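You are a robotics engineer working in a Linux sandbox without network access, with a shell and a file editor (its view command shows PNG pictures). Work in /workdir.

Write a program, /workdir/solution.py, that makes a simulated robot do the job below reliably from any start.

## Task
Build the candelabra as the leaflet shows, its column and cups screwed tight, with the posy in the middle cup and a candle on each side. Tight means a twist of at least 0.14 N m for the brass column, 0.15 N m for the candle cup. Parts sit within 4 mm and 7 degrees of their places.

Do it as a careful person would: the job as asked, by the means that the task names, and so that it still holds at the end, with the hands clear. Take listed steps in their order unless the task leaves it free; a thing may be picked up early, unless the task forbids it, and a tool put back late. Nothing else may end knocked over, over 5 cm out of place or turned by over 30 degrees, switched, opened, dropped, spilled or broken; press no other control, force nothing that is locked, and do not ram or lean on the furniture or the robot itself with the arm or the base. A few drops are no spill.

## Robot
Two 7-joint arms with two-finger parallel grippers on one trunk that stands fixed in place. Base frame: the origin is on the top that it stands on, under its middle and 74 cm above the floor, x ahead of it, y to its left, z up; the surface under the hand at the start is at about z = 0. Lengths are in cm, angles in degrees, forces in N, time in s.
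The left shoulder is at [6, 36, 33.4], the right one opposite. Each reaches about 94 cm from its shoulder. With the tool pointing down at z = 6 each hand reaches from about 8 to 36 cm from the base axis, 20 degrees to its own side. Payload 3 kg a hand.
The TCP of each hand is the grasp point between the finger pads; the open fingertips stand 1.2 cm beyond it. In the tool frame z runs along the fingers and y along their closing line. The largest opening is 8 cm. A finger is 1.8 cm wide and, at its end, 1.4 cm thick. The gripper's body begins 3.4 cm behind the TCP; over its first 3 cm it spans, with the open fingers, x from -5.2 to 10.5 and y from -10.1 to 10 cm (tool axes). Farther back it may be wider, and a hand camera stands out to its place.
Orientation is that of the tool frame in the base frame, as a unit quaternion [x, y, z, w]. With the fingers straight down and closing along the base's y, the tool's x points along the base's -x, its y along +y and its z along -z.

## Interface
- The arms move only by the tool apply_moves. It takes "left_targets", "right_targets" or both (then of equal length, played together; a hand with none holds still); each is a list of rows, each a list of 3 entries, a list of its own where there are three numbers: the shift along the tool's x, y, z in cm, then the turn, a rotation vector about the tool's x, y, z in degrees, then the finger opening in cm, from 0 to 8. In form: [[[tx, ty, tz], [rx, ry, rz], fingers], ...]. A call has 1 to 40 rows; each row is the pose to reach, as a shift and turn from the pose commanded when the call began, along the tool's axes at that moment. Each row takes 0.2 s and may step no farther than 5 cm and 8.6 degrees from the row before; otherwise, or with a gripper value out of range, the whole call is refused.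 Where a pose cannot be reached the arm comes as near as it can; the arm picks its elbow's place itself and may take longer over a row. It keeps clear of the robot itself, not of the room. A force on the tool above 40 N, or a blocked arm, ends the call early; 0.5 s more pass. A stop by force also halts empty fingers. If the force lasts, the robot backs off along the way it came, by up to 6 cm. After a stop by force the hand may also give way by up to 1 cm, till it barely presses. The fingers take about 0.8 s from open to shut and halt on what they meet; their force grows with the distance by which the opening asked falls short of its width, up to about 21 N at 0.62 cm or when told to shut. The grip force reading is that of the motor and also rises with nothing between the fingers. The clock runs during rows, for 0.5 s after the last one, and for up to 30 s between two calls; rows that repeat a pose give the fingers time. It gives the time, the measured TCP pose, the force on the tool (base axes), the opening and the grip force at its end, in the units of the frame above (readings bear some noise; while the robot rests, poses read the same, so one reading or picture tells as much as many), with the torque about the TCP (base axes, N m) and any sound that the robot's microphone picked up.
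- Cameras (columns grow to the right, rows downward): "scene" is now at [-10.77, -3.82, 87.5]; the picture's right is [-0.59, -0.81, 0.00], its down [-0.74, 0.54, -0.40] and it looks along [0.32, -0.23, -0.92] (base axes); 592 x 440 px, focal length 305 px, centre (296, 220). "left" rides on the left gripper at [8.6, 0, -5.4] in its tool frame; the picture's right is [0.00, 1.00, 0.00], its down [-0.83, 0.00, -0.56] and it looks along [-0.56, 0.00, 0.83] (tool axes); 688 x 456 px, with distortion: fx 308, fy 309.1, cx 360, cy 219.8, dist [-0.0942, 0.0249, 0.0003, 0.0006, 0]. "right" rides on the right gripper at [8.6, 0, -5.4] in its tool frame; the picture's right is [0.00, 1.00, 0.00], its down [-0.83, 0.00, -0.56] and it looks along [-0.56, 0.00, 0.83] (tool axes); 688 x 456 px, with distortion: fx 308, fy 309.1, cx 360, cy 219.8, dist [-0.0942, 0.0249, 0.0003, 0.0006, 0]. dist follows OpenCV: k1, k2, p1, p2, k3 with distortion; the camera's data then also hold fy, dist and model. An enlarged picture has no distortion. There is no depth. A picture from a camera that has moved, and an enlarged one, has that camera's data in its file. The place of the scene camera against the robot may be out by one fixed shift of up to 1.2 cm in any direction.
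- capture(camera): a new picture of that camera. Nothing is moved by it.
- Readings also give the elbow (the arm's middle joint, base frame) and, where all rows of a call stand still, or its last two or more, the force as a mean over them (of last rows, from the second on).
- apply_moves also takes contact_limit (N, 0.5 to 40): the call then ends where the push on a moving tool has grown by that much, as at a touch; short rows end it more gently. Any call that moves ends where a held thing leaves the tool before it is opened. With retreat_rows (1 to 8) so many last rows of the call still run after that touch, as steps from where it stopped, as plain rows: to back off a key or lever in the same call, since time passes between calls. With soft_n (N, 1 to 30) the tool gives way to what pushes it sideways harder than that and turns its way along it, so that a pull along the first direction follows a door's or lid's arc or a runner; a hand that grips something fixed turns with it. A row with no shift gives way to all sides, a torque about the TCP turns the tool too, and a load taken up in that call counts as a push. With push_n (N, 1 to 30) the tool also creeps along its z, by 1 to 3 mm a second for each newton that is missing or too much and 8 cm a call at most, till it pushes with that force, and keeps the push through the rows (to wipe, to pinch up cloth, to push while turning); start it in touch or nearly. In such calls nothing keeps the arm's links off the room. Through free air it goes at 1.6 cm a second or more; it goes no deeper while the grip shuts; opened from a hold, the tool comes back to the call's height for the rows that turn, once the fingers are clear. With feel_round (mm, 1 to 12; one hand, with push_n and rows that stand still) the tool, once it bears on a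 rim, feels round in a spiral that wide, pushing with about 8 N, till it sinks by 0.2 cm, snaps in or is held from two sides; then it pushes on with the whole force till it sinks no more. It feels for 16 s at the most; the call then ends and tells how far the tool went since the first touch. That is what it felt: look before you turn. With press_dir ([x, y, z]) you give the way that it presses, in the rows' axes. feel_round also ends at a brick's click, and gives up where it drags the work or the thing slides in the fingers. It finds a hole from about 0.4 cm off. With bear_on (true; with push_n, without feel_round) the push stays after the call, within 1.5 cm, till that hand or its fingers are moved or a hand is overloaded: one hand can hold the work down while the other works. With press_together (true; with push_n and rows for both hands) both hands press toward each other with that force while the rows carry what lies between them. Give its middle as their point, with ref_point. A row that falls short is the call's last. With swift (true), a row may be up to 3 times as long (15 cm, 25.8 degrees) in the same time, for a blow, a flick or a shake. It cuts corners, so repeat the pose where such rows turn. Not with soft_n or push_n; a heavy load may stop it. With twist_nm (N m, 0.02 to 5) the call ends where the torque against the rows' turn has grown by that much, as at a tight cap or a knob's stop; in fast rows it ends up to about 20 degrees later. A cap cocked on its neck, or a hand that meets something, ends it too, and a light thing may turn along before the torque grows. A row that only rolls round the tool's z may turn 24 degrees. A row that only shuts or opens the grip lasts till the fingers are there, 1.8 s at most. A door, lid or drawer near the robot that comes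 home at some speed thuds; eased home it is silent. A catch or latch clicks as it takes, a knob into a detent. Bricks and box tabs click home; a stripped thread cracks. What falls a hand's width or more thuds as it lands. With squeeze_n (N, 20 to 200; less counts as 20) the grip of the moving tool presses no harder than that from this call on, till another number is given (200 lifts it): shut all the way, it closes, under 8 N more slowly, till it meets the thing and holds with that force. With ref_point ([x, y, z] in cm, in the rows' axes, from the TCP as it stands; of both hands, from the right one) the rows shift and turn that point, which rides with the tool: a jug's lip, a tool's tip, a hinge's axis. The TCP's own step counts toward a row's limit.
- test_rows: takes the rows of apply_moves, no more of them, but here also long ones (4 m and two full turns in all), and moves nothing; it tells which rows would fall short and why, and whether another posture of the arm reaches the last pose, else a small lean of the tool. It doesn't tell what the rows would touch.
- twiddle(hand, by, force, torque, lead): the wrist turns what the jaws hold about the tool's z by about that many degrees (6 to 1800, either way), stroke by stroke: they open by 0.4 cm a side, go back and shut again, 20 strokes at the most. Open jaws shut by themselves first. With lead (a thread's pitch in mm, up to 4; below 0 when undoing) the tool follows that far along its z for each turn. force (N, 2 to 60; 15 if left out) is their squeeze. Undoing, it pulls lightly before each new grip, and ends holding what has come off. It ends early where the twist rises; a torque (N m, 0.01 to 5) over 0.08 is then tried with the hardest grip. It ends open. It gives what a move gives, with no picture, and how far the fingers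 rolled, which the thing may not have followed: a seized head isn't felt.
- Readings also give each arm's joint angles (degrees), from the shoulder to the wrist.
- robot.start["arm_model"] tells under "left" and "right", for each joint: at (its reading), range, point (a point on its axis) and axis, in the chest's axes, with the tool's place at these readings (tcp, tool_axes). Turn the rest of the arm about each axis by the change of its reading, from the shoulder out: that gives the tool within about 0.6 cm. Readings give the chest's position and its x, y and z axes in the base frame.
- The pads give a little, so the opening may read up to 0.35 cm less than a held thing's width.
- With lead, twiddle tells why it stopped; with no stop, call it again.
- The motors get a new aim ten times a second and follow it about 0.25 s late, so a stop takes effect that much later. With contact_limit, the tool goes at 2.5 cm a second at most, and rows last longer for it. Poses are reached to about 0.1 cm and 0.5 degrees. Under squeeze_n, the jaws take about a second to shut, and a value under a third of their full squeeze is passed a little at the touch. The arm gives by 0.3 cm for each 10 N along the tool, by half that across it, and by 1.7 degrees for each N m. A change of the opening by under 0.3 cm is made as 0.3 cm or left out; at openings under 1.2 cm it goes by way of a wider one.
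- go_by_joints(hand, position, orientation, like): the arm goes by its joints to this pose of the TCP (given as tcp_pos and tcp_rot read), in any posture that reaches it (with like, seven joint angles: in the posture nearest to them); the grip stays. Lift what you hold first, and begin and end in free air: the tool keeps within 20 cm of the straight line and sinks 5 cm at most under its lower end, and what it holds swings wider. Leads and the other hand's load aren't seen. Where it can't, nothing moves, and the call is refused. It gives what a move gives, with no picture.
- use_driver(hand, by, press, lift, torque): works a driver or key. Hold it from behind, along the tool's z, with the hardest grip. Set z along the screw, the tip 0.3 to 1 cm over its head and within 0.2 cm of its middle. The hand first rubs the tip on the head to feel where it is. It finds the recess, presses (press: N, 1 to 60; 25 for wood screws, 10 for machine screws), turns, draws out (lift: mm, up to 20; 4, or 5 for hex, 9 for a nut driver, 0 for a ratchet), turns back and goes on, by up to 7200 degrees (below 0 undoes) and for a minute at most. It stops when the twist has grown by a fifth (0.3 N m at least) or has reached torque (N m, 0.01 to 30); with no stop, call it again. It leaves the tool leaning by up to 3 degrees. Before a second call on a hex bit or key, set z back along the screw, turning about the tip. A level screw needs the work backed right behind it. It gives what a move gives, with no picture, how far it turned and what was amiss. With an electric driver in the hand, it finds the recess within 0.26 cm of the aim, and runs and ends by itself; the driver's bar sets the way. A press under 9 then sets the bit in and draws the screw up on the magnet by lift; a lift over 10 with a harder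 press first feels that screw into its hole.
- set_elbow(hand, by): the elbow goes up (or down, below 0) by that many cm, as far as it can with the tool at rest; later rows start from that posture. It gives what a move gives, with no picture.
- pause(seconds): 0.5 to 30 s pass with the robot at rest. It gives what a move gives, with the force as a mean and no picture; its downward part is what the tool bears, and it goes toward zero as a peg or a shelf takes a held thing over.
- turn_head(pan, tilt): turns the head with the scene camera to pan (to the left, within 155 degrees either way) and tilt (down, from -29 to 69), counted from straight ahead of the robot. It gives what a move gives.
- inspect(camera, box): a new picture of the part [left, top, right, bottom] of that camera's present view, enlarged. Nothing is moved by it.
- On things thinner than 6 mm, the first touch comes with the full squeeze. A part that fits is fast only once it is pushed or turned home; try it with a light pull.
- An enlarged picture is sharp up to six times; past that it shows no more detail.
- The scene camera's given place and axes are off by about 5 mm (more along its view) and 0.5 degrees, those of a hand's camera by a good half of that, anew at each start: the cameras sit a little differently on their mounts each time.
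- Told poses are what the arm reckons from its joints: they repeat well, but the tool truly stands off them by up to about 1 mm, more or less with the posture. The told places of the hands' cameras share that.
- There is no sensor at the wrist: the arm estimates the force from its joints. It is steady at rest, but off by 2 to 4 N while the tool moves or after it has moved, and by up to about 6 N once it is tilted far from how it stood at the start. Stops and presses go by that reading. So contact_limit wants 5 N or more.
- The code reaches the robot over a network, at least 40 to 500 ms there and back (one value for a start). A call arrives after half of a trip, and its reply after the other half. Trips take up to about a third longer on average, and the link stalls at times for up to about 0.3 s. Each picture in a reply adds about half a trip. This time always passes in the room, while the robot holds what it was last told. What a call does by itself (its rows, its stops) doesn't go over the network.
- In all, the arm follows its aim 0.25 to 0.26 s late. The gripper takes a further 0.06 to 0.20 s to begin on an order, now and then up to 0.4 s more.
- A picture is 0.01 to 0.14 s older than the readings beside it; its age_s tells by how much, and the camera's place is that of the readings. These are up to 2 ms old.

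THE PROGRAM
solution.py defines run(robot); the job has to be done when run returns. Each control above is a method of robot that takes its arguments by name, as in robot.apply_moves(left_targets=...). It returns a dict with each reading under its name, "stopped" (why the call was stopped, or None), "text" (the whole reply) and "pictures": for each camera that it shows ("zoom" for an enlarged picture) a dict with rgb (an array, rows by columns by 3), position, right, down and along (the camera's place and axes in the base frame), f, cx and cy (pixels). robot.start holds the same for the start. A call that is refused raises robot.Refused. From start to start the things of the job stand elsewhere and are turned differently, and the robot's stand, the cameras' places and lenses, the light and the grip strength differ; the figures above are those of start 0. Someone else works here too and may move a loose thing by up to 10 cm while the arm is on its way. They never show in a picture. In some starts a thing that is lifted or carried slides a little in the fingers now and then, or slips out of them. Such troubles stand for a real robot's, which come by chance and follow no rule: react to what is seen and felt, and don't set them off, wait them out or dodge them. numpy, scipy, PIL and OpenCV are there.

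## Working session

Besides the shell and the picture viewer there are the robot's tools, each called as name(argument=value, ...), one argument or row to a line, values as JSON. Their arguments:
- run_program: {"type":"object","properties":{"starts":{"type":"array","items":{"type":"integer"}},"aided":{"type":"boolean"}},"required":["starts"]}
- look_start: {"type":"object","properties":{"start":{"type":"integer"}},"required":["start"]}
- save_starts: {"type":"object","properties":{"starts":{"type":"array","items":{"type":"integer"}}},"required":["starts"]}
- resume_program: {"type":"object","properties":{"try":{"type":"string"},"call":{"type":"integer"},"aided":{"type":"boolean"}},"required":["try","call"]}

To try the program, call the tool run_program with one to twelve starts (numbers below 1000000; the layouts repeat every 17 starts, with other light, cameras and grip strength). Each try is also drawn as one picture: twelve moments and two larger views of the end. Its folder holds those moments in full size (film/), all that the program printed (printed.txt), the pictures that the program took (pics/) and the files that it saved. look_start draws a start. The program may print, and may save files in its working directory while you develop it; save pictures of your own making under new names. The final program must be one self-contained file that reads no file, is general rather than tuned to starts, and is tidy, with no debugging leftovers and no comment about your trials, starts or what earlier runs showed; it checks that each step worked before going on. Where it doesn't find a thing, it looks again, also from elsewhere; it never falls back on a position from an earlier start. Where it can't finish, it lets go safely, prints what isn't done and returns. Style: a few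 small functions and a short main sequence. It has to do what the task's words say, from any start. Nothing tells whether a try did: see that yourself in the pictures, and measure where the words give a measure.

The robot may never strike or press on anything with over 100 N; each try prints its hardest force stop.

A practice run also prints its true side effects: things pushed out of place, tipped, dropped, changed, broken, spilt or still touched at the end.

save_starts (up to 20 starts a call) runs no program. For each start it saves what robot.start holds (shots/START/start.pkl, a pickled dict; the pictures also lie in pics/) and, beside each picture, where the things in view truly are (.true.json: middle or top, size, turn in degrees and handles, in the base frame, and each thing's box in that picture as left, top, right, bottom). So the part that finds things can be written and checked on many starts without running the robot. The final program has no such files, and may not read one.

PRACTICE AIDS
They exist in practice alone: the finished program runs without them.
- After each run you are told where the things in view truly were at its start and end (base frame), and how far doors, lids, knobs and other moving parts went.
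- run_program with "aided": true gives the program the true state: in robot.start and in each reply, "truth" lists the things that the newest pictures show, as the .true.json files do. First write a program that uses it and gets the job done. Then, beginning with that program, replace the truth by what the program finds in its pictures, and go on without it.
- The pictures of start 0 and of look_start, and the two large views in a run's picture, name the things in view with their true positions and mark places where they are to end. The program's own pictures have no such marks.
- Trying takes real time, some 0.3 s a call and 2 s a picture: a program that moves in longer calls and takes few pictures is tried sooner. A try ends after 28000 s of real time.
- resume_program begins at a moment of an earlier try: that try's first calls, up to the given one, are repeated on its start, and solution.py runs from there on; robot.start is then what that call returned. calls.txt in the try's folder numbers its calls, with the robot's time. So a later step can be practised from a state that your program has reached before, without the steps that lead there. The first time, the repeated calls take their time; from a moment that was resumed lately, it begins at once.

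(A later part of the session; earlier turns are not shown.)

```bash
cd /workdir && ls -la . src dev && cat solution.py
```

```text
.:
total 48
drwxr-xr-x  8 agent agent 4096 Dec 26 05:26 .
drwxr-xr-x 22 root  root  4096 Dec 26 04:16 ..
-rwxr-xr-x  1 agent agent   52 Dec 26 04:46 build
drwxr-xr-x  3 agent agent 4096 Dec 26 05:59 dev
drwxr-xr-x  2 agent agent 4096 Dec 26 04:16 pics
-rwxr-xr-x  1 agent agent   88 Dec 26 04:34 py
drwxr-xr-x 35 agent agent 4096 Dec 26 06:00 runs
drwxr-xr-x 19 agent agent 4096 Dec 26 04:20 shots
-rw-r--r--  1 agent agent  526 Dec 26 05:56 solution.py
drwxr-xr-x  2 agent agent 4096 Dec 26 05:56 src
drwxr-xr-x  3 agent agent 4096 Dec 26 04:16 start0

dev:
total 432
drwxr-xr-x 3 agent agent   4096 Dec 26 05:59 .
drwxr-xr-x 8 agent agent   4096 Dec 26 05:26 ..
drwxr-xr-x 2 agent agent   4096 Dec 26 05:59 __pycache__
-rw-r--r-- 1 agent agent   2370 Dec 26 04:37 ba.py
-rw-r--r-- 1 agent agent   3755 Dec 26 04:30 base.py
-rw-r--r-- 1 agent agent  37304 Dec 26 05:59 core.py
-rw-r--r-- 1 agent agent   3195 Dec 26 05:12 ex.py
-rw-r--r-- 1 agent agent   2088 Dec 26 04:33 fit0.py
-rw-r--r-- 1 agent agent    816 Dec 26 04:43 he_left_0.npy
-rw-r--r-- 1 agent agent    816 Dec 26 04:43 he_right_0.npy
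-rw-r--r-- 1 agent agent   2040 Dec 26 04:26 kin.py
-rw-r--r-- 1 agent agent    747 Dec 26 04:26 mont.py
-rw-r--r-- 1 agent agent   1071 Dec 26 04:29 pics.py
-rw-r--r-- 1 agent agent 337289 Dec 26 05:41 probe.pkl
-rw-r--r-- 1 agent agent   1239 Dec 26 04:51 prof.py
-rw-r--r-- 1 agent agent    769 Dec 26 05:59 sv.py
-rw-r--r-- 1 agent agent   1682 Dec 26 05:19 w1.py

src:
total 56
drwxr-xr-x 2 agent agent  4096 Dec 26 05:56 .
drwxr-xr-x 8 agent agent  4096 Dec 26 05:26 ..
-rw-r--r-- 1 agent agent  2241 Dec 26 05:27 a_geom.py
-rw-r--r-- 1 agent agent  3214 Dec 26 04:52 b_shapes.py
-rw-r--r-- 1 agent agent  5274 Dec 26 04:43 c_arm.py
-rw-r--r-- 1 agent agent 11284 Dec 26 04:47 d_see.py
-rw-r--r-- 1 agent agent  5304 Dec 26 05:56 e_move.py
-rw-r--r-- 1 agent agent  7837 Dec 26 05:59 f_plan.py
-rw-r--r-- 1 agent agent  2150 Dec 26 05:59 g_look.py
import sys; sys.path.insert(0,'/workdir/dev')
from w1 import *
def run(robot):
    rig=Rig(robot)
    for a in rig.arms: a.line(shift(z=max(42-a.aim[2,3],1))@a.aim)
    qs=[a.calibrate() for a in rig.arms]
    order=sorted(rig.arms,key=lambda a:-a.side*a.aim[1,3])
    for a in order: rest(a,UNSEEN)
    pics=overview(rig,48)
    for p in pics: p.rgb=p.rgb.astype(np.uint8); p.red=p.yellow=None
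    pickle.dump(([p.__dict__ for p in pics],robot.start['arm_model']),open('survey.pkl','wb'))
    print(np.round(qs,2),len(pics))
```

```bash
cd /workdir && cat src/a_geom.py src/b_shapes.py src/c_arm.py
```

```text
"""Build the candelabra: column, branch, drip dishes, cups, posy and candles. Lengths in cm."""
import itertools
import math
from dataclasses import dataclass

import cv2
import numpy as np
from scipy import ndimage
from scipy.optimize import least_squares
from scipy.spatial import cKDTree
from scipy.spatial.transform import Rotation

UP = np.array([0.0, 0.0, 1.0])


def trace(*words):  # DEV
    print(*words)  # DEV


class Failed(Exception):
    """A step did not work."""


# ---------------------------------------------------------------- geometry

def norm(v):
    return np.linalg.norm(v, axis=-1)


def unit(v):
    return np.asarray(v, float) / np.maximum(norm(v), 1e-9)[..., None]


def shift(x=0.0, y=0.0, z=0.0):
    T = np.eye(4)
    T[:3, 3] = x, y, z
    return T


def turn(axis, degrees):
    """Rotation about x, y or z as a 4 x 4 matrix; an array of angles gives an array of them."""
    a = np.radians(degrees)
    i, j = {'x': (1, 2), 'y': (2, 0), 'z': (0, 1)}[axis]
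    T = np.tile(np.eye(4), np.shape(a) + (1, 1))
    T[..., i, i] = T[..., j, j] = np.cos(a)
    T[..., j, i], T[..., i, j] = np.sin(a), -np.sin(a)
    return T


def nudge(x):
    """The pose for a shift x[:3] and a rotation vector x[3:6] in degrees."""
    T = shift(*x[:3])
    T[:3, :3] = Rotation.from_rotvec(x[3:6], degrees=True).as_matrix()
    return T


def between(A, B):
    """The six numbers that nudge pose A into pose B."""
    D = np.linalg.inv(A) @ B
    return np.r_[D[:3, 3], Rotation.from_matrix(D[:3, :3]).as_rotvec(degrees=True)]


def carry(T, points):
    return points @ np.swapaxes(T[..., :3, :3], -1, -2) + T[..., None, :3, 3]


def angle(a, b):
    return math.degrees(math.acos(np.clip(unit(a) @ unit(b), -1, 1)))


def bearing(v):
    return math.degrees(math.atan2(v[1], v[0]))


def pointing(origin, z):
    """A pose at origin whose z axis is z, reached by the shortest turn."""
    axis = np.cross(UP, z) if angle(UP, z) < 179 else [1, 0, 0]
    return nudge(np.r_[origin, unit(axis) * angle(UP, z)])


def tool_down(heading, lean=0.0):
    """Fingers down, camera toward the heading; a positive lean raises the camera side."""
    return turn('z', heading) @ turn('x', 180) @ turn('y', lean)


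inv = np.linalg.inv


# ---------------------------------------------------------------- the parts' shapes (z up from the underside)

def circle(radius, z, n=40):
    a = np.arange(n) * 2 * np.pi / n
    return np.column_stack([radius * np.cos(a), radius * np.sin(a), np.full(n, z)])


def lathe(profile, x=0.0):
    """Convex pieces of a turned body, from (radius, z) pairs."""
    return [np.vstack([circle(*a), circle(*b)]) + (x, 0, 0) for a, b in zip(profile, profile[1:]) if a[1] != b[1]]


def tube(path, radius):
    """Convex pieces of a bent rod, from (x, z) pairs."""
    ends = np.insert(np.array(path, float), 1, 0, axis=1)
    return [carry(pointing(a, b - a), lathe([(radius, -0.08), (radius, norm(b - a) + 0.08)])[0])
            for a, b in zip(ends, ends[1:])]


@dataclass(eq=False)
class Shape:
    name: str
    colour: str
    pieces: list  # convex point sets
    rings: list  # sharp circular edges: (x, radius, z, the way that their face looks along z)
    height: float
    grip_z: float  # where the fingers take it
    width: float  # its width there

    def __post_init__(self):
        spread = [a + (b - a) * t for piece in self.pieces for a, b in [np.split(piece, 2)]
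                  for t in np.linspace(0, 1, 2 + int(norm(b[0] - a[0]) / 0.4))]
        points = np.vstack(spread)
        self.cloud = points[np.unique(np.round(points / 0.35), axis=0, return_index=True)[1]]


ARM_X, SEAT_Z, PEG, BOSS_Z, CUP_FLOOR = 8.8, 6.1, 2.1, 2.6, 1.3
BEND = [(0.8, 4.1), (3.1, 4.45), (6.25, 2.9), (8.1, 3.1), (8.7, 3.7), (ARM_X, 4.9)]
SEAT = [(0.6, 4.9), (1.2, 5.85), (1.2, SEAT_Z), (0.3, SEAT_Z), (0.3, 6.8), (0.22, 6.9)]
HUB = [(0.6, 0), (0.8, 0.2), (0.8, PEG), (1.25, PEG), (1.25, 2.6), (0.9, 2.9), (0.9, 5.5)] + SEAT[1:]
STUDS = (0.0, -ARM_X, ARM_X)

FOOT = Shape('foot', 'brass', lathe([(5.6, 0), (5.6, 0.62), (5.5, 0.8), (1.5, 2.0), (1.5, BOSS_Z), (0.4, BOSS_Z),
                                     (0.4, 3.3), (0.3, 3.4)]),
             [(0, 5.53, 0.77, 1), (0, 1.5, BOSS_Z, 1), (0, 0.3, 3.4, 1)], 3.4, 3.1, 3.0)
COLUMN = Shape('column', 'brass', lathe([(1.5, 0), (1.5, 0.5), (1.05, 1.0), (0.95, 1.4), (1.2, 2.8), (0.95, 4.2),
                                         (1.3, 4.8), (1.3, 7.0)]),
               [(0, 1.3, 7.0, 1), (0, 0.95, 7.0, 1), (0, 1.5, 0, -1)], 7.0, 6.0, 2.6)
BRANCH = Shape('branch', 'brass', lathe(HUB) + lathe(SEAT, -ARM_X) + lathe(SEAT, ARM_X) + tube(BEND, 0.42)
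               + tube([(-x, z) for x, z in BEND], 0.42),
               [(x, r, z, 1) for x in STUDS for r, z in ((1.2, SEAT_Z), (0.22, 6.9))], 6.9, 4.3, 1.8)
DISH = Shape('dish', 'brass', lathe([(1.2, 0), (2.6, 0.45), (2.6, 1.1)]),
             [(0, 2.6, 1.1, 1), (0, 2.44, 1.1, 1), (0, 0.36, 0.25, 1)], 1.1, 1.0, 5.2)
CUP = Shape('cup', 'brass', lathe([(1.1, 0), (1.1, 0.5), (1.45, 1.1), (1.45, 3.4)]),
            [(0, 1.45, 3.4, 1), (0, 1.2, 3.4, 1), (0, 1.1, 0, -1)], 3.4, 2.4, 2.9)
CANDLE = Shape('candle', 'wax', lathe([(0.9, 0), (1.05, 0.2), (1.05, 10.6), (0.3, 12.0)]), [], 12.5, 9.8, 2.1)
POSY = Shape('posy', 'tape', lathe([(0.85, 0), (1.05, 0.25), (1.05, 5.0)]), [], 9.4, 4.0, 2.1)
BLOOMS = Shape('blooms', 'tape', lathe([(1.0, 5.0), (1.4, 6.0), (2.8, 6.3), (2.7, 7.8), (1.0, 9.4)]), [], 9.4, 7.4, 5.0)


# ---------------------------------------------------------------- the arms' model

def hand_balls(gap):
    """Balls (x, y, z, radius) in the tool frame that fill the gripper."""
    fingers = [(x, s * (gap / 2 + y), z, r) for s in (-1, 1) for x, y, z, r in (
        (-0.3, 0.7, 0.4, 0.7), (0.3, 0.7, 0.4, 0.7), (-0.3, 0.7, -0.4, 0.7), (0.3, 0.7, -0.4, 0.7),
        (0, 1.5, -1.6, 1.0), (0, 1.8, -2.9, 1.2))]
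    palm = [(0, y, -5.7, 2.3) for y in np.linspace(-8.2, 8.2, 9)]
    back = [(0, y, -8.3, 2.7) for y in np.linspace(-7.6, 7.6, 5)]
    fittings = [(8.9, y, -6.6, 2.2) for y in (-0.7, 0.7)] + [(5.5, 0, -8.2, 1.5)]
    fittings += [(-4.1, y, z, 1.6) for y in (-1, 1) for z in (-5.4, -7.7)]
    wrist = [(0, 0, z, 5.0) for z in (-14.5, -19.5, -24.5)]
    return np.array(fingers + palm + back + fittings + wrist, float)


class Chain:
    """Forward and closed-form inverse kinematics of one arm, with the sizes that the robot tells."""

    RADII = np.array([6.5, 6.5, 6.0, 6.0, 5.8, 5.2, 4.2, 4.2, 5.0, 5.2])

    def __init__(self, start, name):
        model = start['arm_model'][name]
        p = np.array(model['point'])
        self.shoulder = p[1] @ np.array(start['chest axes']) + start['chest position']
        self.sign = np.array([np.sign(model['axis'][0][2]), 1] * 4)[:7]
        self.low, self.high = np.sort(np.array(model['range']) * self.sign[:, None], axis=1).T
        crank = norm(p[3] - p[2])
        self.upper = np.array([crank, 0, norm(p[2] - p[1])])
        self.fore = np.array([-crank, 0, math.sqrt(norm(p[4] - p[3]) ** 2 - crank ** 2)])
        x, y, z = (model['tcp'] - p[5]) @ np.array(model['tool_axes']).T
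        self.tip = shift(-math.hypot(x, y), 0, z)

    def frames(self, q):
        """Poses of the upper arm, the forearm (at the wrist) and the tool."""
        q = np.moveaxis(q, -1, 0)
        upper = shift(*self.shoulder) @ turn('z', q[0]) @ turn('y', q[1]) @ turn('z', q[2])
        fore = upper @ shift(*self.upper) @ turn('y', q[3]) @ shift(*self.fore) @ turn('z', q[4])
        return upper, fore, fore @ turn('y', q[5]) @ self.tip @ turn('z', q[6])

    def balls(self, q):
        """Middles of the balls (RADII) that fill the links from the upper arm to the wrist."""
        upper, fore, _ = self.frames(q)
        a = np.array([(0, 0, 14), (0, 0, 24), self.upper + (0, 5, 0), self.upper - (0, 5, 0)])
        b = np.array([(0, 0, -32), (0, 0, -24), (0, 5, -16), (0, 8, -8), (0, 7.5, 0), (0, 0, 0)])
        return np.concatenate([carry(upper, a), carry(fore, b)], axis=-2)

    def solve(self, poses, step=5.0):
        """All postures for the poses, over a sweep of the last joint: (index of the pose, joints)."""
        sweep = np.arange(self.low[6] + 4, self.high[6] - 3, step)
        index, q7 = np.repeat(np.arange(len(poses)), len(sweep)), np.tile(sweep, len(poses))
        wrist = poses[index] @ turn('z', -q7) @ inv(self.tip)
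        reach, y6 = wrist[:, :3, 3] - self.shoulder, wrist[:, :3, 1]
        a, b, u = norm(self.upper), norm(self.fore), unit(reach)
        bend = (norm(reach) ** 2 - a * a - b * b) / (2 * a * b)
        q4 = np.degrees(np.arccos(bend.clip(-1, 1))) + bearing(self.upper[[2, 0]]) - bearing(self.fore[[2, 0]])
        v = self.upper + turn('y', q4)[:, :3, :3] @ self.fore
        droop = np.degrees(np.arctan2(v[:, 0], v[:, 2]))
        along = (u * y6).sum(1)
        side = y6 - along[:, None] * u
        c = -along / np.tan(np.radians(q4 - droop)) / np.maximum(norm(side), 1e-9)
        k = np.flatnonzero((abs(bend) < 1) & (abs(c) < 1))
        k, way = np.tile(k, 2), np.repeat([1, -1], len(k))
        e = c[k, None] * unit(side[k]) + (way * np.sqrt(1 - c[k] ** 2))[:, None] * np.cross(u[k], unit(side[k]))
        R = np.stack([e, np.cross(u[k], e), u[k]], -1) @ turn('y', -droop[k])[:, :3, :3]
        W = np.swapaxes(R @ turn('y', q4[k])[:, :3, :3], 1, 2) @ wrist[k, :3, :3]
        q = np.degrees([np.arctan2(R[:, 1, 2], R[:, 0, 2]), np.arccos(R[:, 2, 2].clip(-1, 1)),
                        np.arctan2(R[:, 2, 1], -R[:, 2, 0]), np.radians(q4[k]), np.arctan2(-W[:, 0, 1], W[:, 1, 1]),
                        np.arctan2(-W[:, 2, 0], W[:, 2, 2]), np.radians(q7[k])]).T
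        flipped = q * [1, -1, 1, 1, 1, 1, 1] - np.sign(q) * [180, 0, 180, 0, 0, 0, 0]
        q, index = np.vstack([q, flipped]), np.tile(index[k], 2)
        good = self.slack(q).min(1) > 1.5
        return index[good], q[good]

    def slack(self, q):
        return np.minimum(q - self.low, self.high - q)

    def follow(self, q, poses):
        """The joints that reach the poses from postures q by the least motion, and how far they miss."""
        for _ in range(7):
            tools = self.frames(q[:, None] + np.vstack([np.zeros(7), 0.1 * np.eye(7)]))[2]
            rows = (tools[..., :3, :] * [20, 20, 20, 1]).reshape(len(q), 8, 12)
            miss = (poses[:, :3] * [20, 20, 20, 1]).reshape(-1, 12) - rows[:, 0]
            J = (rows[:, 1:] - rows[:, :1]) / 0.1
            damping = 1e-4 + 0.3 * np.exp(-self.slack(q) / 1.5)
            normal = J @ np.swapaxes(J, 1, 2) + damping[..., None] * np.eye(7)
            q = q + np.linalg.solve(normal, J @ miss[..., None])[..., 0].clip(-15, 15)
            q = q.clip(self.low + 0.5, self.high - 0.5)
        return q, norm(miss)
```

```bash
cd /workdir && cat src/d_see.py src/e_move.py
```

```text
# ---------------------------------------------------------------- pictures

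def ramp(v, low, high):
    return np.clip((v - low) / (high - low), 0, 1)


class Picture:
    """A picture with its camera's pose and lens; covered marks what the robot itself hides."""

    def __init__(self, data, error=np.eye(4), cast=(0.0, 0.0)):
        told = shift(*data['position'])
        told[:3, :3] = Rotation.from_matrix(np.column_stack([data['right'], data['down'], data['along']])).as_matrix()
        self.told, self.pose = told, told @ error
        self.rgb = np.asarray(data['rgb'], np.float32)
        self.focal = np.array([data['f'], data.get('fy', data['f'])])
        self.middle = np.array([data['cx'], data['cy']])
        self.dist = np.array(data.get('dist', np.zeros(5)), float)
        self.size = np.array(self.rgb.shape[1::-1])
        self.covered = np.zeros(self.rgb.shape[:2], np.uint8)
        log = np.log(cv2.GaussianBlur(self.rgb, (0, 0), 0.6) + 6)
        self.red, self.yellow = log[..., 0] - log[..., 1] - cast[0], log[..., 1] - log[..., 2] - cast[1]

    def likeness(self, colour):
        """From 0 to 1: how much each pixel has the colour."""
        a, b = self.red, self.yellow
        if colour == 'brass':
            return ramp(b - 1.25 * a, 0.08, 0.32) * ramp(a, -0.14, -0.06)
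        if colour == 'tape':
            return ramp(-a, 0.08, 0.2) * ramp(b, 0.05, 0.3)
        if colour == 'wax':
            return ramp(a - 0.5 * b, 0.17, 0.33) * ramp(b - 0.15 * a, 0.03, 0.13)
        if colour == 'wood':
            return ramp(a + b, 0.2, 0.35) * ramp(-abs(b - 1.2 * a), -0.25, -0.15)
        return ramp(-a - b, 0.15, 0.28)

    def depth(self, points):
        return (points - self.pose[:3, 3]) @ self.pose[:3, 2]

    def project(self, points):
        p = (points - self.pose[:3, 3]) @ self.pose[:3, :3]
        xy = p[..., :2] / np.maximum(p[..., 2:], 0.5)
        r = np.minimum((xy * xy).sum(-1, keepdims=True), 3.0)
        k1, k2, p1, p2 = self.dist[:4]
        xy = xy * (1 + k1 * r + k2 * r * r + 2 * (xy @ [p2, p1])[..., None].clip(-0.01, 0.01)) + r * [p2, p1]
        return xy * self.focal + self.middle

    def ray(self, pixels):
        K = np.array([[self.focal[0], 0, self.middle[0]], [0, self.focal[1], self.middle[1]], [0, 0, 1]])
        xy = cv2.undistortPoints(np.array(pixels, float).reshape(-1, 1, 2), K, self.dist)[:, 0]
        return np.column_stack([xy, np.ones(len(xy))]) @ self.pose[:3, :3].T

    def on_level(self, pixels, z):
        rays = self.ray(pixels)
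        return self.pose[:3, 3] + rays * ((z - self.pose[2, 3]) / np.minimum(rays[:, 2], -0.02))[:, None]

    def shows(self, pixels, border=2):
        inside = ((pixels >= border) & (pixels < self.size - border - 1)).all(-1)
        return inside & (lookup(self.covered, pixels) == 0)

    def paint(self, pieces, mask=None):
        mask = np.zeros_like(self.covered) if mask is None else mask
        for piece in pieces:
            hull = cv2.convexHull(np.round(self.project(piece).clip(-2e4, 2e4) * 16).astype(np.int32))
            cv2.fillConvexPoly(mask, hull, 1, shift=4)
        return mask


def lookup(image, pixels):
    u = np.round(pixels).astype(int)
    return image[u[..., 1].clip(0, image.shape[0] - 1), u[..., 0].clip(0, image.shape[1] - 1)]


def sample(image, pixels):
    u = pixels.astype(np.float32)
    return cv2.remap(image, u[..., 0], u[..., 1], cv2.INTER_LINEAR, borderMode=cv2.BORDER_REPLICATE)


def edges_of(shape, pose, picture):
    """Points of the shape's outline and of its facing rings, with their normals in the picture."""
    pieces = [carry(pose, piece) for piece in shape.pieces]
    mask, step = picture.paint(pieces), 0.15 * picture.focal[0] / picture.depth(pose[:3, 3]) + 1
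    points, normals = [], []

    def walk(loop):
        d = np.diff(picture.project(loop), axis=0)
        length = np.r_[0, np.cumsum(norm(d) + 1e-6)]
        s = np.arange(step / 2, length[-1], step)
        k = np.searchsorted(length, s) - 1
        t = ((s - length[k]) / (length[k + 1] - length[k]))[:, None]
        return loop[k] * (1 - t) + loop[k + 1] * t, unit(d[k, ::-1] * [1, -1])

    for piece in pieces:
        hull = cv2.convexHull(picture.project(piece).astype(np.float32), returnPoints=False)[:, 0]
        p, n = walk(piece[np.append(hull, hull[0])])
        outside = lookup(mask, picture.project(p) + 2.5 * n) == 0
        points.append(p[outside])
        normals.append(n[outside])
    eye = carry(inv(pose), picture.pose[None, :3, 3])[0]
    for x, radius, z, facing in shape.rings:
        if unit(eye - (x, 0, z))[2] * facing > 0.2:
            loop = carry(pose, circle(radius, z) + (x, 0, 0))
            p, n = walk(np.vstack([loop, loop[:1]]))
            points.append(p)
            normals.append(n)
    points, normals = np.vstack(points), np.vstack(normals)
    seen = picture.shows(picture.project(points), 4)
    return points[seen], normals[seen]


def edge_strength(picture, pixels, normals, offsets):
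    """How sharply the colour changes across each edge point, at the offsets (pixels) along its normal."""
    lines = pixels[:, None] + offsets[..., None] * normals[:, None]
    along = normals[:, None, ::-1] * [1, -1]
    across = 0.8 * normals[:, None]
    change = sum(sample(picture.rgb, lines + t * along + across) - sample(picture.rgb, lines + t * along - across)
                 for t in (-1.5, 0, 1.5)) / 3
    return norm(change) / (sample(picture.rgb, lines).mean(-1) + 40)


def align(views, spread, reach):
    """The change of some parameters that lays model edges on picture edges, and the share of them that fit.

    views: (picture, pixels, normals, pixels per cm, d(offset along the normal) / d(parameter)).
    spread: how far each parameter may be out. reach: how far (cm) the edges are searched.
    """
    t = np.linspace(-reach, reach, 81)
    strength = np.vstack([edge_strength(picture, u, n, scale[:, None] * t) for picture, u, n, scale, _ in views])
    J = np.vstack([slope / scale[:, None] for _, _, _, scale, slope in views]) * spread
    pixel = 1 / np.concatenate([view[3] for view in views])
    rows, worth = np.arange(len(J)), strength / (strength + 0.15)
    worth = worth - worth.mean(1, keepdims=True)
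    x, random = np.zeros(len(spread)), np.random.default_rng(0)
    for width in (1.0, 0.5, 0.25, 0.12):
        smooth = ndimage.gaussian_filter1d(worth, 2.5 * width, axis=1)
        tries = np.vstack([x, x + width * random.uniform(-2, 2, (500, len(x)))])
        score = smooth[rows, np.round((tries @ J.T / reach + 1) * 40).astype(int).clip(0, 80)].mean(1)
        x = tries[np.argmax(score - 0.002 * (tries ** 2).sum(1))]
    for width in (3.0, 2.0, 1.5):
        gate = width * np.maximum(pixel, 0.015)
        k = np.argmax(strength * np.exp(-0.5 * ((t - (J @ x)[:, None]) / gate[:, None]) ** 2), axis=1).clip(3, 77)
        for _ in range(2):
            k = k + np.argmax(strength[rows[:, None], k[:, None] + [-1, 0, 1]], axis=1) - 1
        a, b, c = strength[rows[:, None], k[:, None] + [-1, 0, 1]].T
        found = t[k] + (t[1] - t[0]) * (0.5 * (a - c) / np.minimum(a - 2 * b + c, -1e-6)).clip(-1, 1)
        for _ in range(3):
            weight = ramp(b, 0.04, 0.25) / (1 + (2 * (found - J @ x) / gate) ** 2) ** 2 / (2 * gate) ** 2
            x = np.linalg.solve((J.T * weight) @ J + np.eye(len(x)), (J.T * weight) @ found)
    return x * spread, np.mean((abs(found - J @ x) < gate) & (b > 0.08))


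def linearise(picture, points, normals, moved, count):
    """One entry of align's views; moved(x) gives the points after the parameters changed by x."""
    u = picture.project(points)
    slope = [((picture.project(moved(0.01 * e)) - u) * normals).sum(1) / 0.01 for e in np.eye(count)]
    return picture, u, normals, picture.focal[0] / picture.depth(points), np.column_stack(slope)


def refine(shape, pose, pictures, spread, axes=np.eye(4), reach=0.5):
    """Fit the shape's pose to the pictures' edges. spread: likely error along and about the given axes."""
    quality = 0.0
    for share in (1.0, 0.4):
        pivot = axes.copy()
        pivot[:3, 3] = (pose @ shift(z=shape.grip_z))[:3, 3]
        views = []
        for picture in pictures:
            points, normals = edges_of(shape, pose, picture)
            if len(points) > 15:
                views.append(linearise(picture, points, normals,
                                       lambda x: carry(pivot @ nudge(x) @ inv(pivot), points), 6))
        if not views:
            return pose, 0.0
        x, quality = align(views, share * np.array(spread, float), share * reach)
        pose = pivot @ nudge(x) @ inv(pivot) @ pose
    return pose, quality


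MOUNT = shift(8.6, 0, -5.4) @ turn('y', -34.2) @ turn('z', 90)


def finger_pieces(gap):
    """Convex pieces, in the tool frame, that cover the fingers."""
    def slab(z, x, inner, outer, s):
        return [(a, s * (gap / 2 + y), z) for a in (-x, x) for y in (inner, outer)]
    return [np.array(slab(*a, s) + slab(*b, s)) for s in (-1, 1) for a, b in (
        ((1.3, 0.98, -0.1, 1.5), (-0.7, 0.98, -0.1, 1.6)), ((-0.5, 1.0, 0.7, 1.7), (-3.6, 1.2, 0.5, 2.8)))]


def pad_edges(gap):
    """Lines in the tool frame where the dark finger pads end: (point, direction along the line)."""
    t = np.linspace(0, 1, 14)[:, None]
    lines = [((0.88, 0.93, -0.5), (0.88, 0.93, 0.8)), ((-0.7, 0.81, -0.59), (0.7, 0.81, -0.59)),
             ((0.88, 0.15, 0.95), (0.88, 0.8, 0.95)), ((-0.88, 0.15, -0.59), (-0.88, 0.7, -0.59))]
    ends = np.array([(np.array(line) + (0, gap / 2, 0)) * (1, s, 1) for line in lines for s in (-1, 1)])
    return np.vstack([a + t * (b - a) for a, b in ends]), np.repeat(ends[:, 1] - ends[:, 0], len(t), axis=0)


def true_mount(pictures, gap):
    """Where a hand camera really sits in the tool frame, from its pictures of the finger pads."""
    points, directions = pad_edges(gap)
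    dark = np.array([(x, s * (gap / 2 + y), z) for s in (-1, 1) for y in (0.15, 0.7)
                     for x, z in ((0.88, 0.7), (0.88, 0.1), (0.6, -0.59), (-0.5, -0.59))])
    light = np.array([(x, s * (gap / 2 + y), z) for s in (-1, 1) for x, y, z in (
        (0.88, 1.15, 0.7), (0.88, 1.15, 0.1), (0.88, 1.15, -0.5), (0.5, 1.0, -0.8), (-0.5, 1.0, -0.8))])
    steps = np.array(list(itertools.product(*[np.arange(-r, r, 0.06) for r in (0.9, 0.9, 1.4)])))
    first = pictures[0]
    first.pose = MOUNT
    grey, moves = np.log(first.rgb.mean(2) + 10), steps[:, None] @ MOUNT[:3, :3].T
    score = sum(sign * lookup(grey, first.project(p - moves)).mean(1) for sign, p in ((1, light), (-1, dark)))
    mount, quality = MOUNT @ shift(*steps[np.argmax(score - 0.01 * norm(steps))]), 0.0
    for reach in (0.3, 0.1):
        views = []
        for picture in pictures:
            picture.pose = mount
            u = picture.project(points)
            seen = picture.shows(u)
            normals = unit((picture.project(points + 0.01 * directions) - u)[:, ::-1] * [1, -1])
            views.append(linearise(picture, points[seen], normals[seen],
                                   lambda x: carry(mount @ inv(nudge(x)) @ inv(mount), points[seen]), 6))
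        x, quality = align(views, np.array([reach / 3] * 3 + [0.25] * 3), reach)
        mount = mount @ nudge(x)
    return mount, quality


# ---------------------------------------------------------------- the robot

class Rig:
    """The robot with its latest readings."""

    def __init__(self, robot):
        self.robot, self.now = robot, dict(robot.start)
        self.arms = [Arm(self, 'left'), Arm(self, 'right')]

    def call(self, control, **arguments):
        try:
            reply = getattr(self.robot, control)(**arguments)
        except self.robot.Refused as refusal:
            raise Failed(f'{control} was refused: {refusal}')
        self.now.update(reply)
        return reply


class Arm:
    """One arm: its readings, its camera and its simple moves. Poses are 4 x 4, in the base frame."""

    def __init__(self, rig, name):
        self.rig, self.name, self.chain = rig, name, Chain(rig.robot.start, name)
        self.side = np.sign(self.chain.shoulder[1])
        self.aim, self.opening = self.measured, 8.0
        self.lens, self.mount = rig.robot.start['pictures'][name], MOUNT

    @property
    def other(self):
        return next(arm for arm in self.rig.arms if arm is not self)

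    def reading(self, what):
        return np.array(self.rig.now[f'{self.name}_{what}'], float)

    @property
    def measured(self):
        turned = Rotation.from_quat(self.reading('tcp_rot')).as_rotvec(degrees=True)
        return nudge(np.r_[self.reading('tcp_pos'), turned])

    @property
    def pose(self):
        """The aim where the tool has reached it, as that is free of the readings' noise."""
        lag = between(self.aim, self.measured)
        return self.aim if norm(lag[:3]) < 0.15 and norm(lag[3:]) < 0.5 else self.measured

    @property
    def joints(self):
        return self.reading('joint angles') * self.chain.sign

    @property
    def gap(self):
        return float(self.reading('finger_gap'))

    def rows(self, steps):
        return {f'{self.name}_targets': [[list(map(float, x[:3])), list(map(float, x[3:])), self.opening] for x in steps]}

    def play(self, steps, **options):
        """Play rows given as six-number nudges from the present aim; gives the reason of a stop, or None."""
        stop = self.rig.call('apply_moves', **self.rows(steps), **options)['stopped']
        lag = between(self.measured, self.aim @ nudge(steps[-1]))
        astray = stop or 'push_n' in options or norm(lag[:3]) > 1.0 or norm(lag[3:]) > 4
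        self.aim = self.measured if astray else self.aim @ nudge(steps[-1])
        return stop

    def steps_to(self, pose, pace=3.0):
        x = between(self.aim, pose)
        count = min(40, 1 + int(max(norm(x[:3]) / pace, norm(x[3:]) / 8.0)))
        return [x * (i + 1) / count for i in range(count)]

    def line(self, pose, pace=3.0, **options):
        """Go straight to the pose, at pace cm a row."""
        return self.play(self.steps_to(pose, pace), **options)

    def through(self, poses, **options):
        """Go through a dense row of poses."""
        steps = np.array([between(self.aim, pose) for pose in poses])
        moves = np.diff(steps, axis=0, prepend=0)
        stride = max(1, int(1 / max(norm(moves[:, :3]).max() / 3, norm(moves[:, 3:]).max() / 7, 0.05)))
        return self.play(steps[::-stride][::-1], **options)

    def grip(self, opening, **options):
        self.opening = float(opening)
        return self.play([np.zeros(6)], **options)

    def swing(self, q):
        """Go by the joints to the posture q."""
        pose = self.chain.frames(q)[2]
        stop = self.rig.call('go_by_joints', hand=self.name, position=pose[:3, 3].tolist(),
                             orientation=Rotation.from_matrix(pose[:3, :3]).as_quat().tolist(),
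                             like=(q * self.chain.sign).tolist())['stopped']
        self.aim = self.measured if stop else pose
        return stop

    def picture(self, points=None):
        """A picture of the hand camera, enlarged round the points if there are any."""
        if points is None:
            data = self.rig.call('capture', camera=self.name)['pictures'][self.name]
        else:
            view = Picture(self.lens)
            view.pose = self.pose @ self.mount
            data = self.rig.call('inspect', camera=self.name, box=frame_for(view, points))['pictures']['zoom']
        picture = Picture(data)
        picture.pose = self.pose @ self.mount
        picture.paint([carry(self.pose, piece) for piece in finger_pieces(self.gap)], picture.covered)
        return picture

    def calibrate(self):
        """Find the camera's true mount from the open fingers."""
        pads = [carry(self.pose, piece) for piece in finger_pieces(self.gap)[::2]]
        pictures = [self.picture()] + [self.picture(np.vstack([pad + 0.5, pad - 0.5])) for pad in pads]
        for picture in pictures:
            picture.covered[:] = 0
        self.mount, quality = true_mount(pictures, self.gap)
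        return quality


def frame_for(view, points):
    """The box, of the picture's own proportions, that holds the points with a margin."""
    u = view.project(np.asarray(points, float)).clip(0, view.size)
    share = np.clip((1.12 * np.ptp(u, axis=0) / view.size).max(), 1 / 6, 1)
    size = np.round(share * view.size)
    corner = np.round((u.min(0) + u.max(0) - size) / 2).clip(0, view.size - size)
    return [int(v) for v in np.r_[corner, corner + size]]
```

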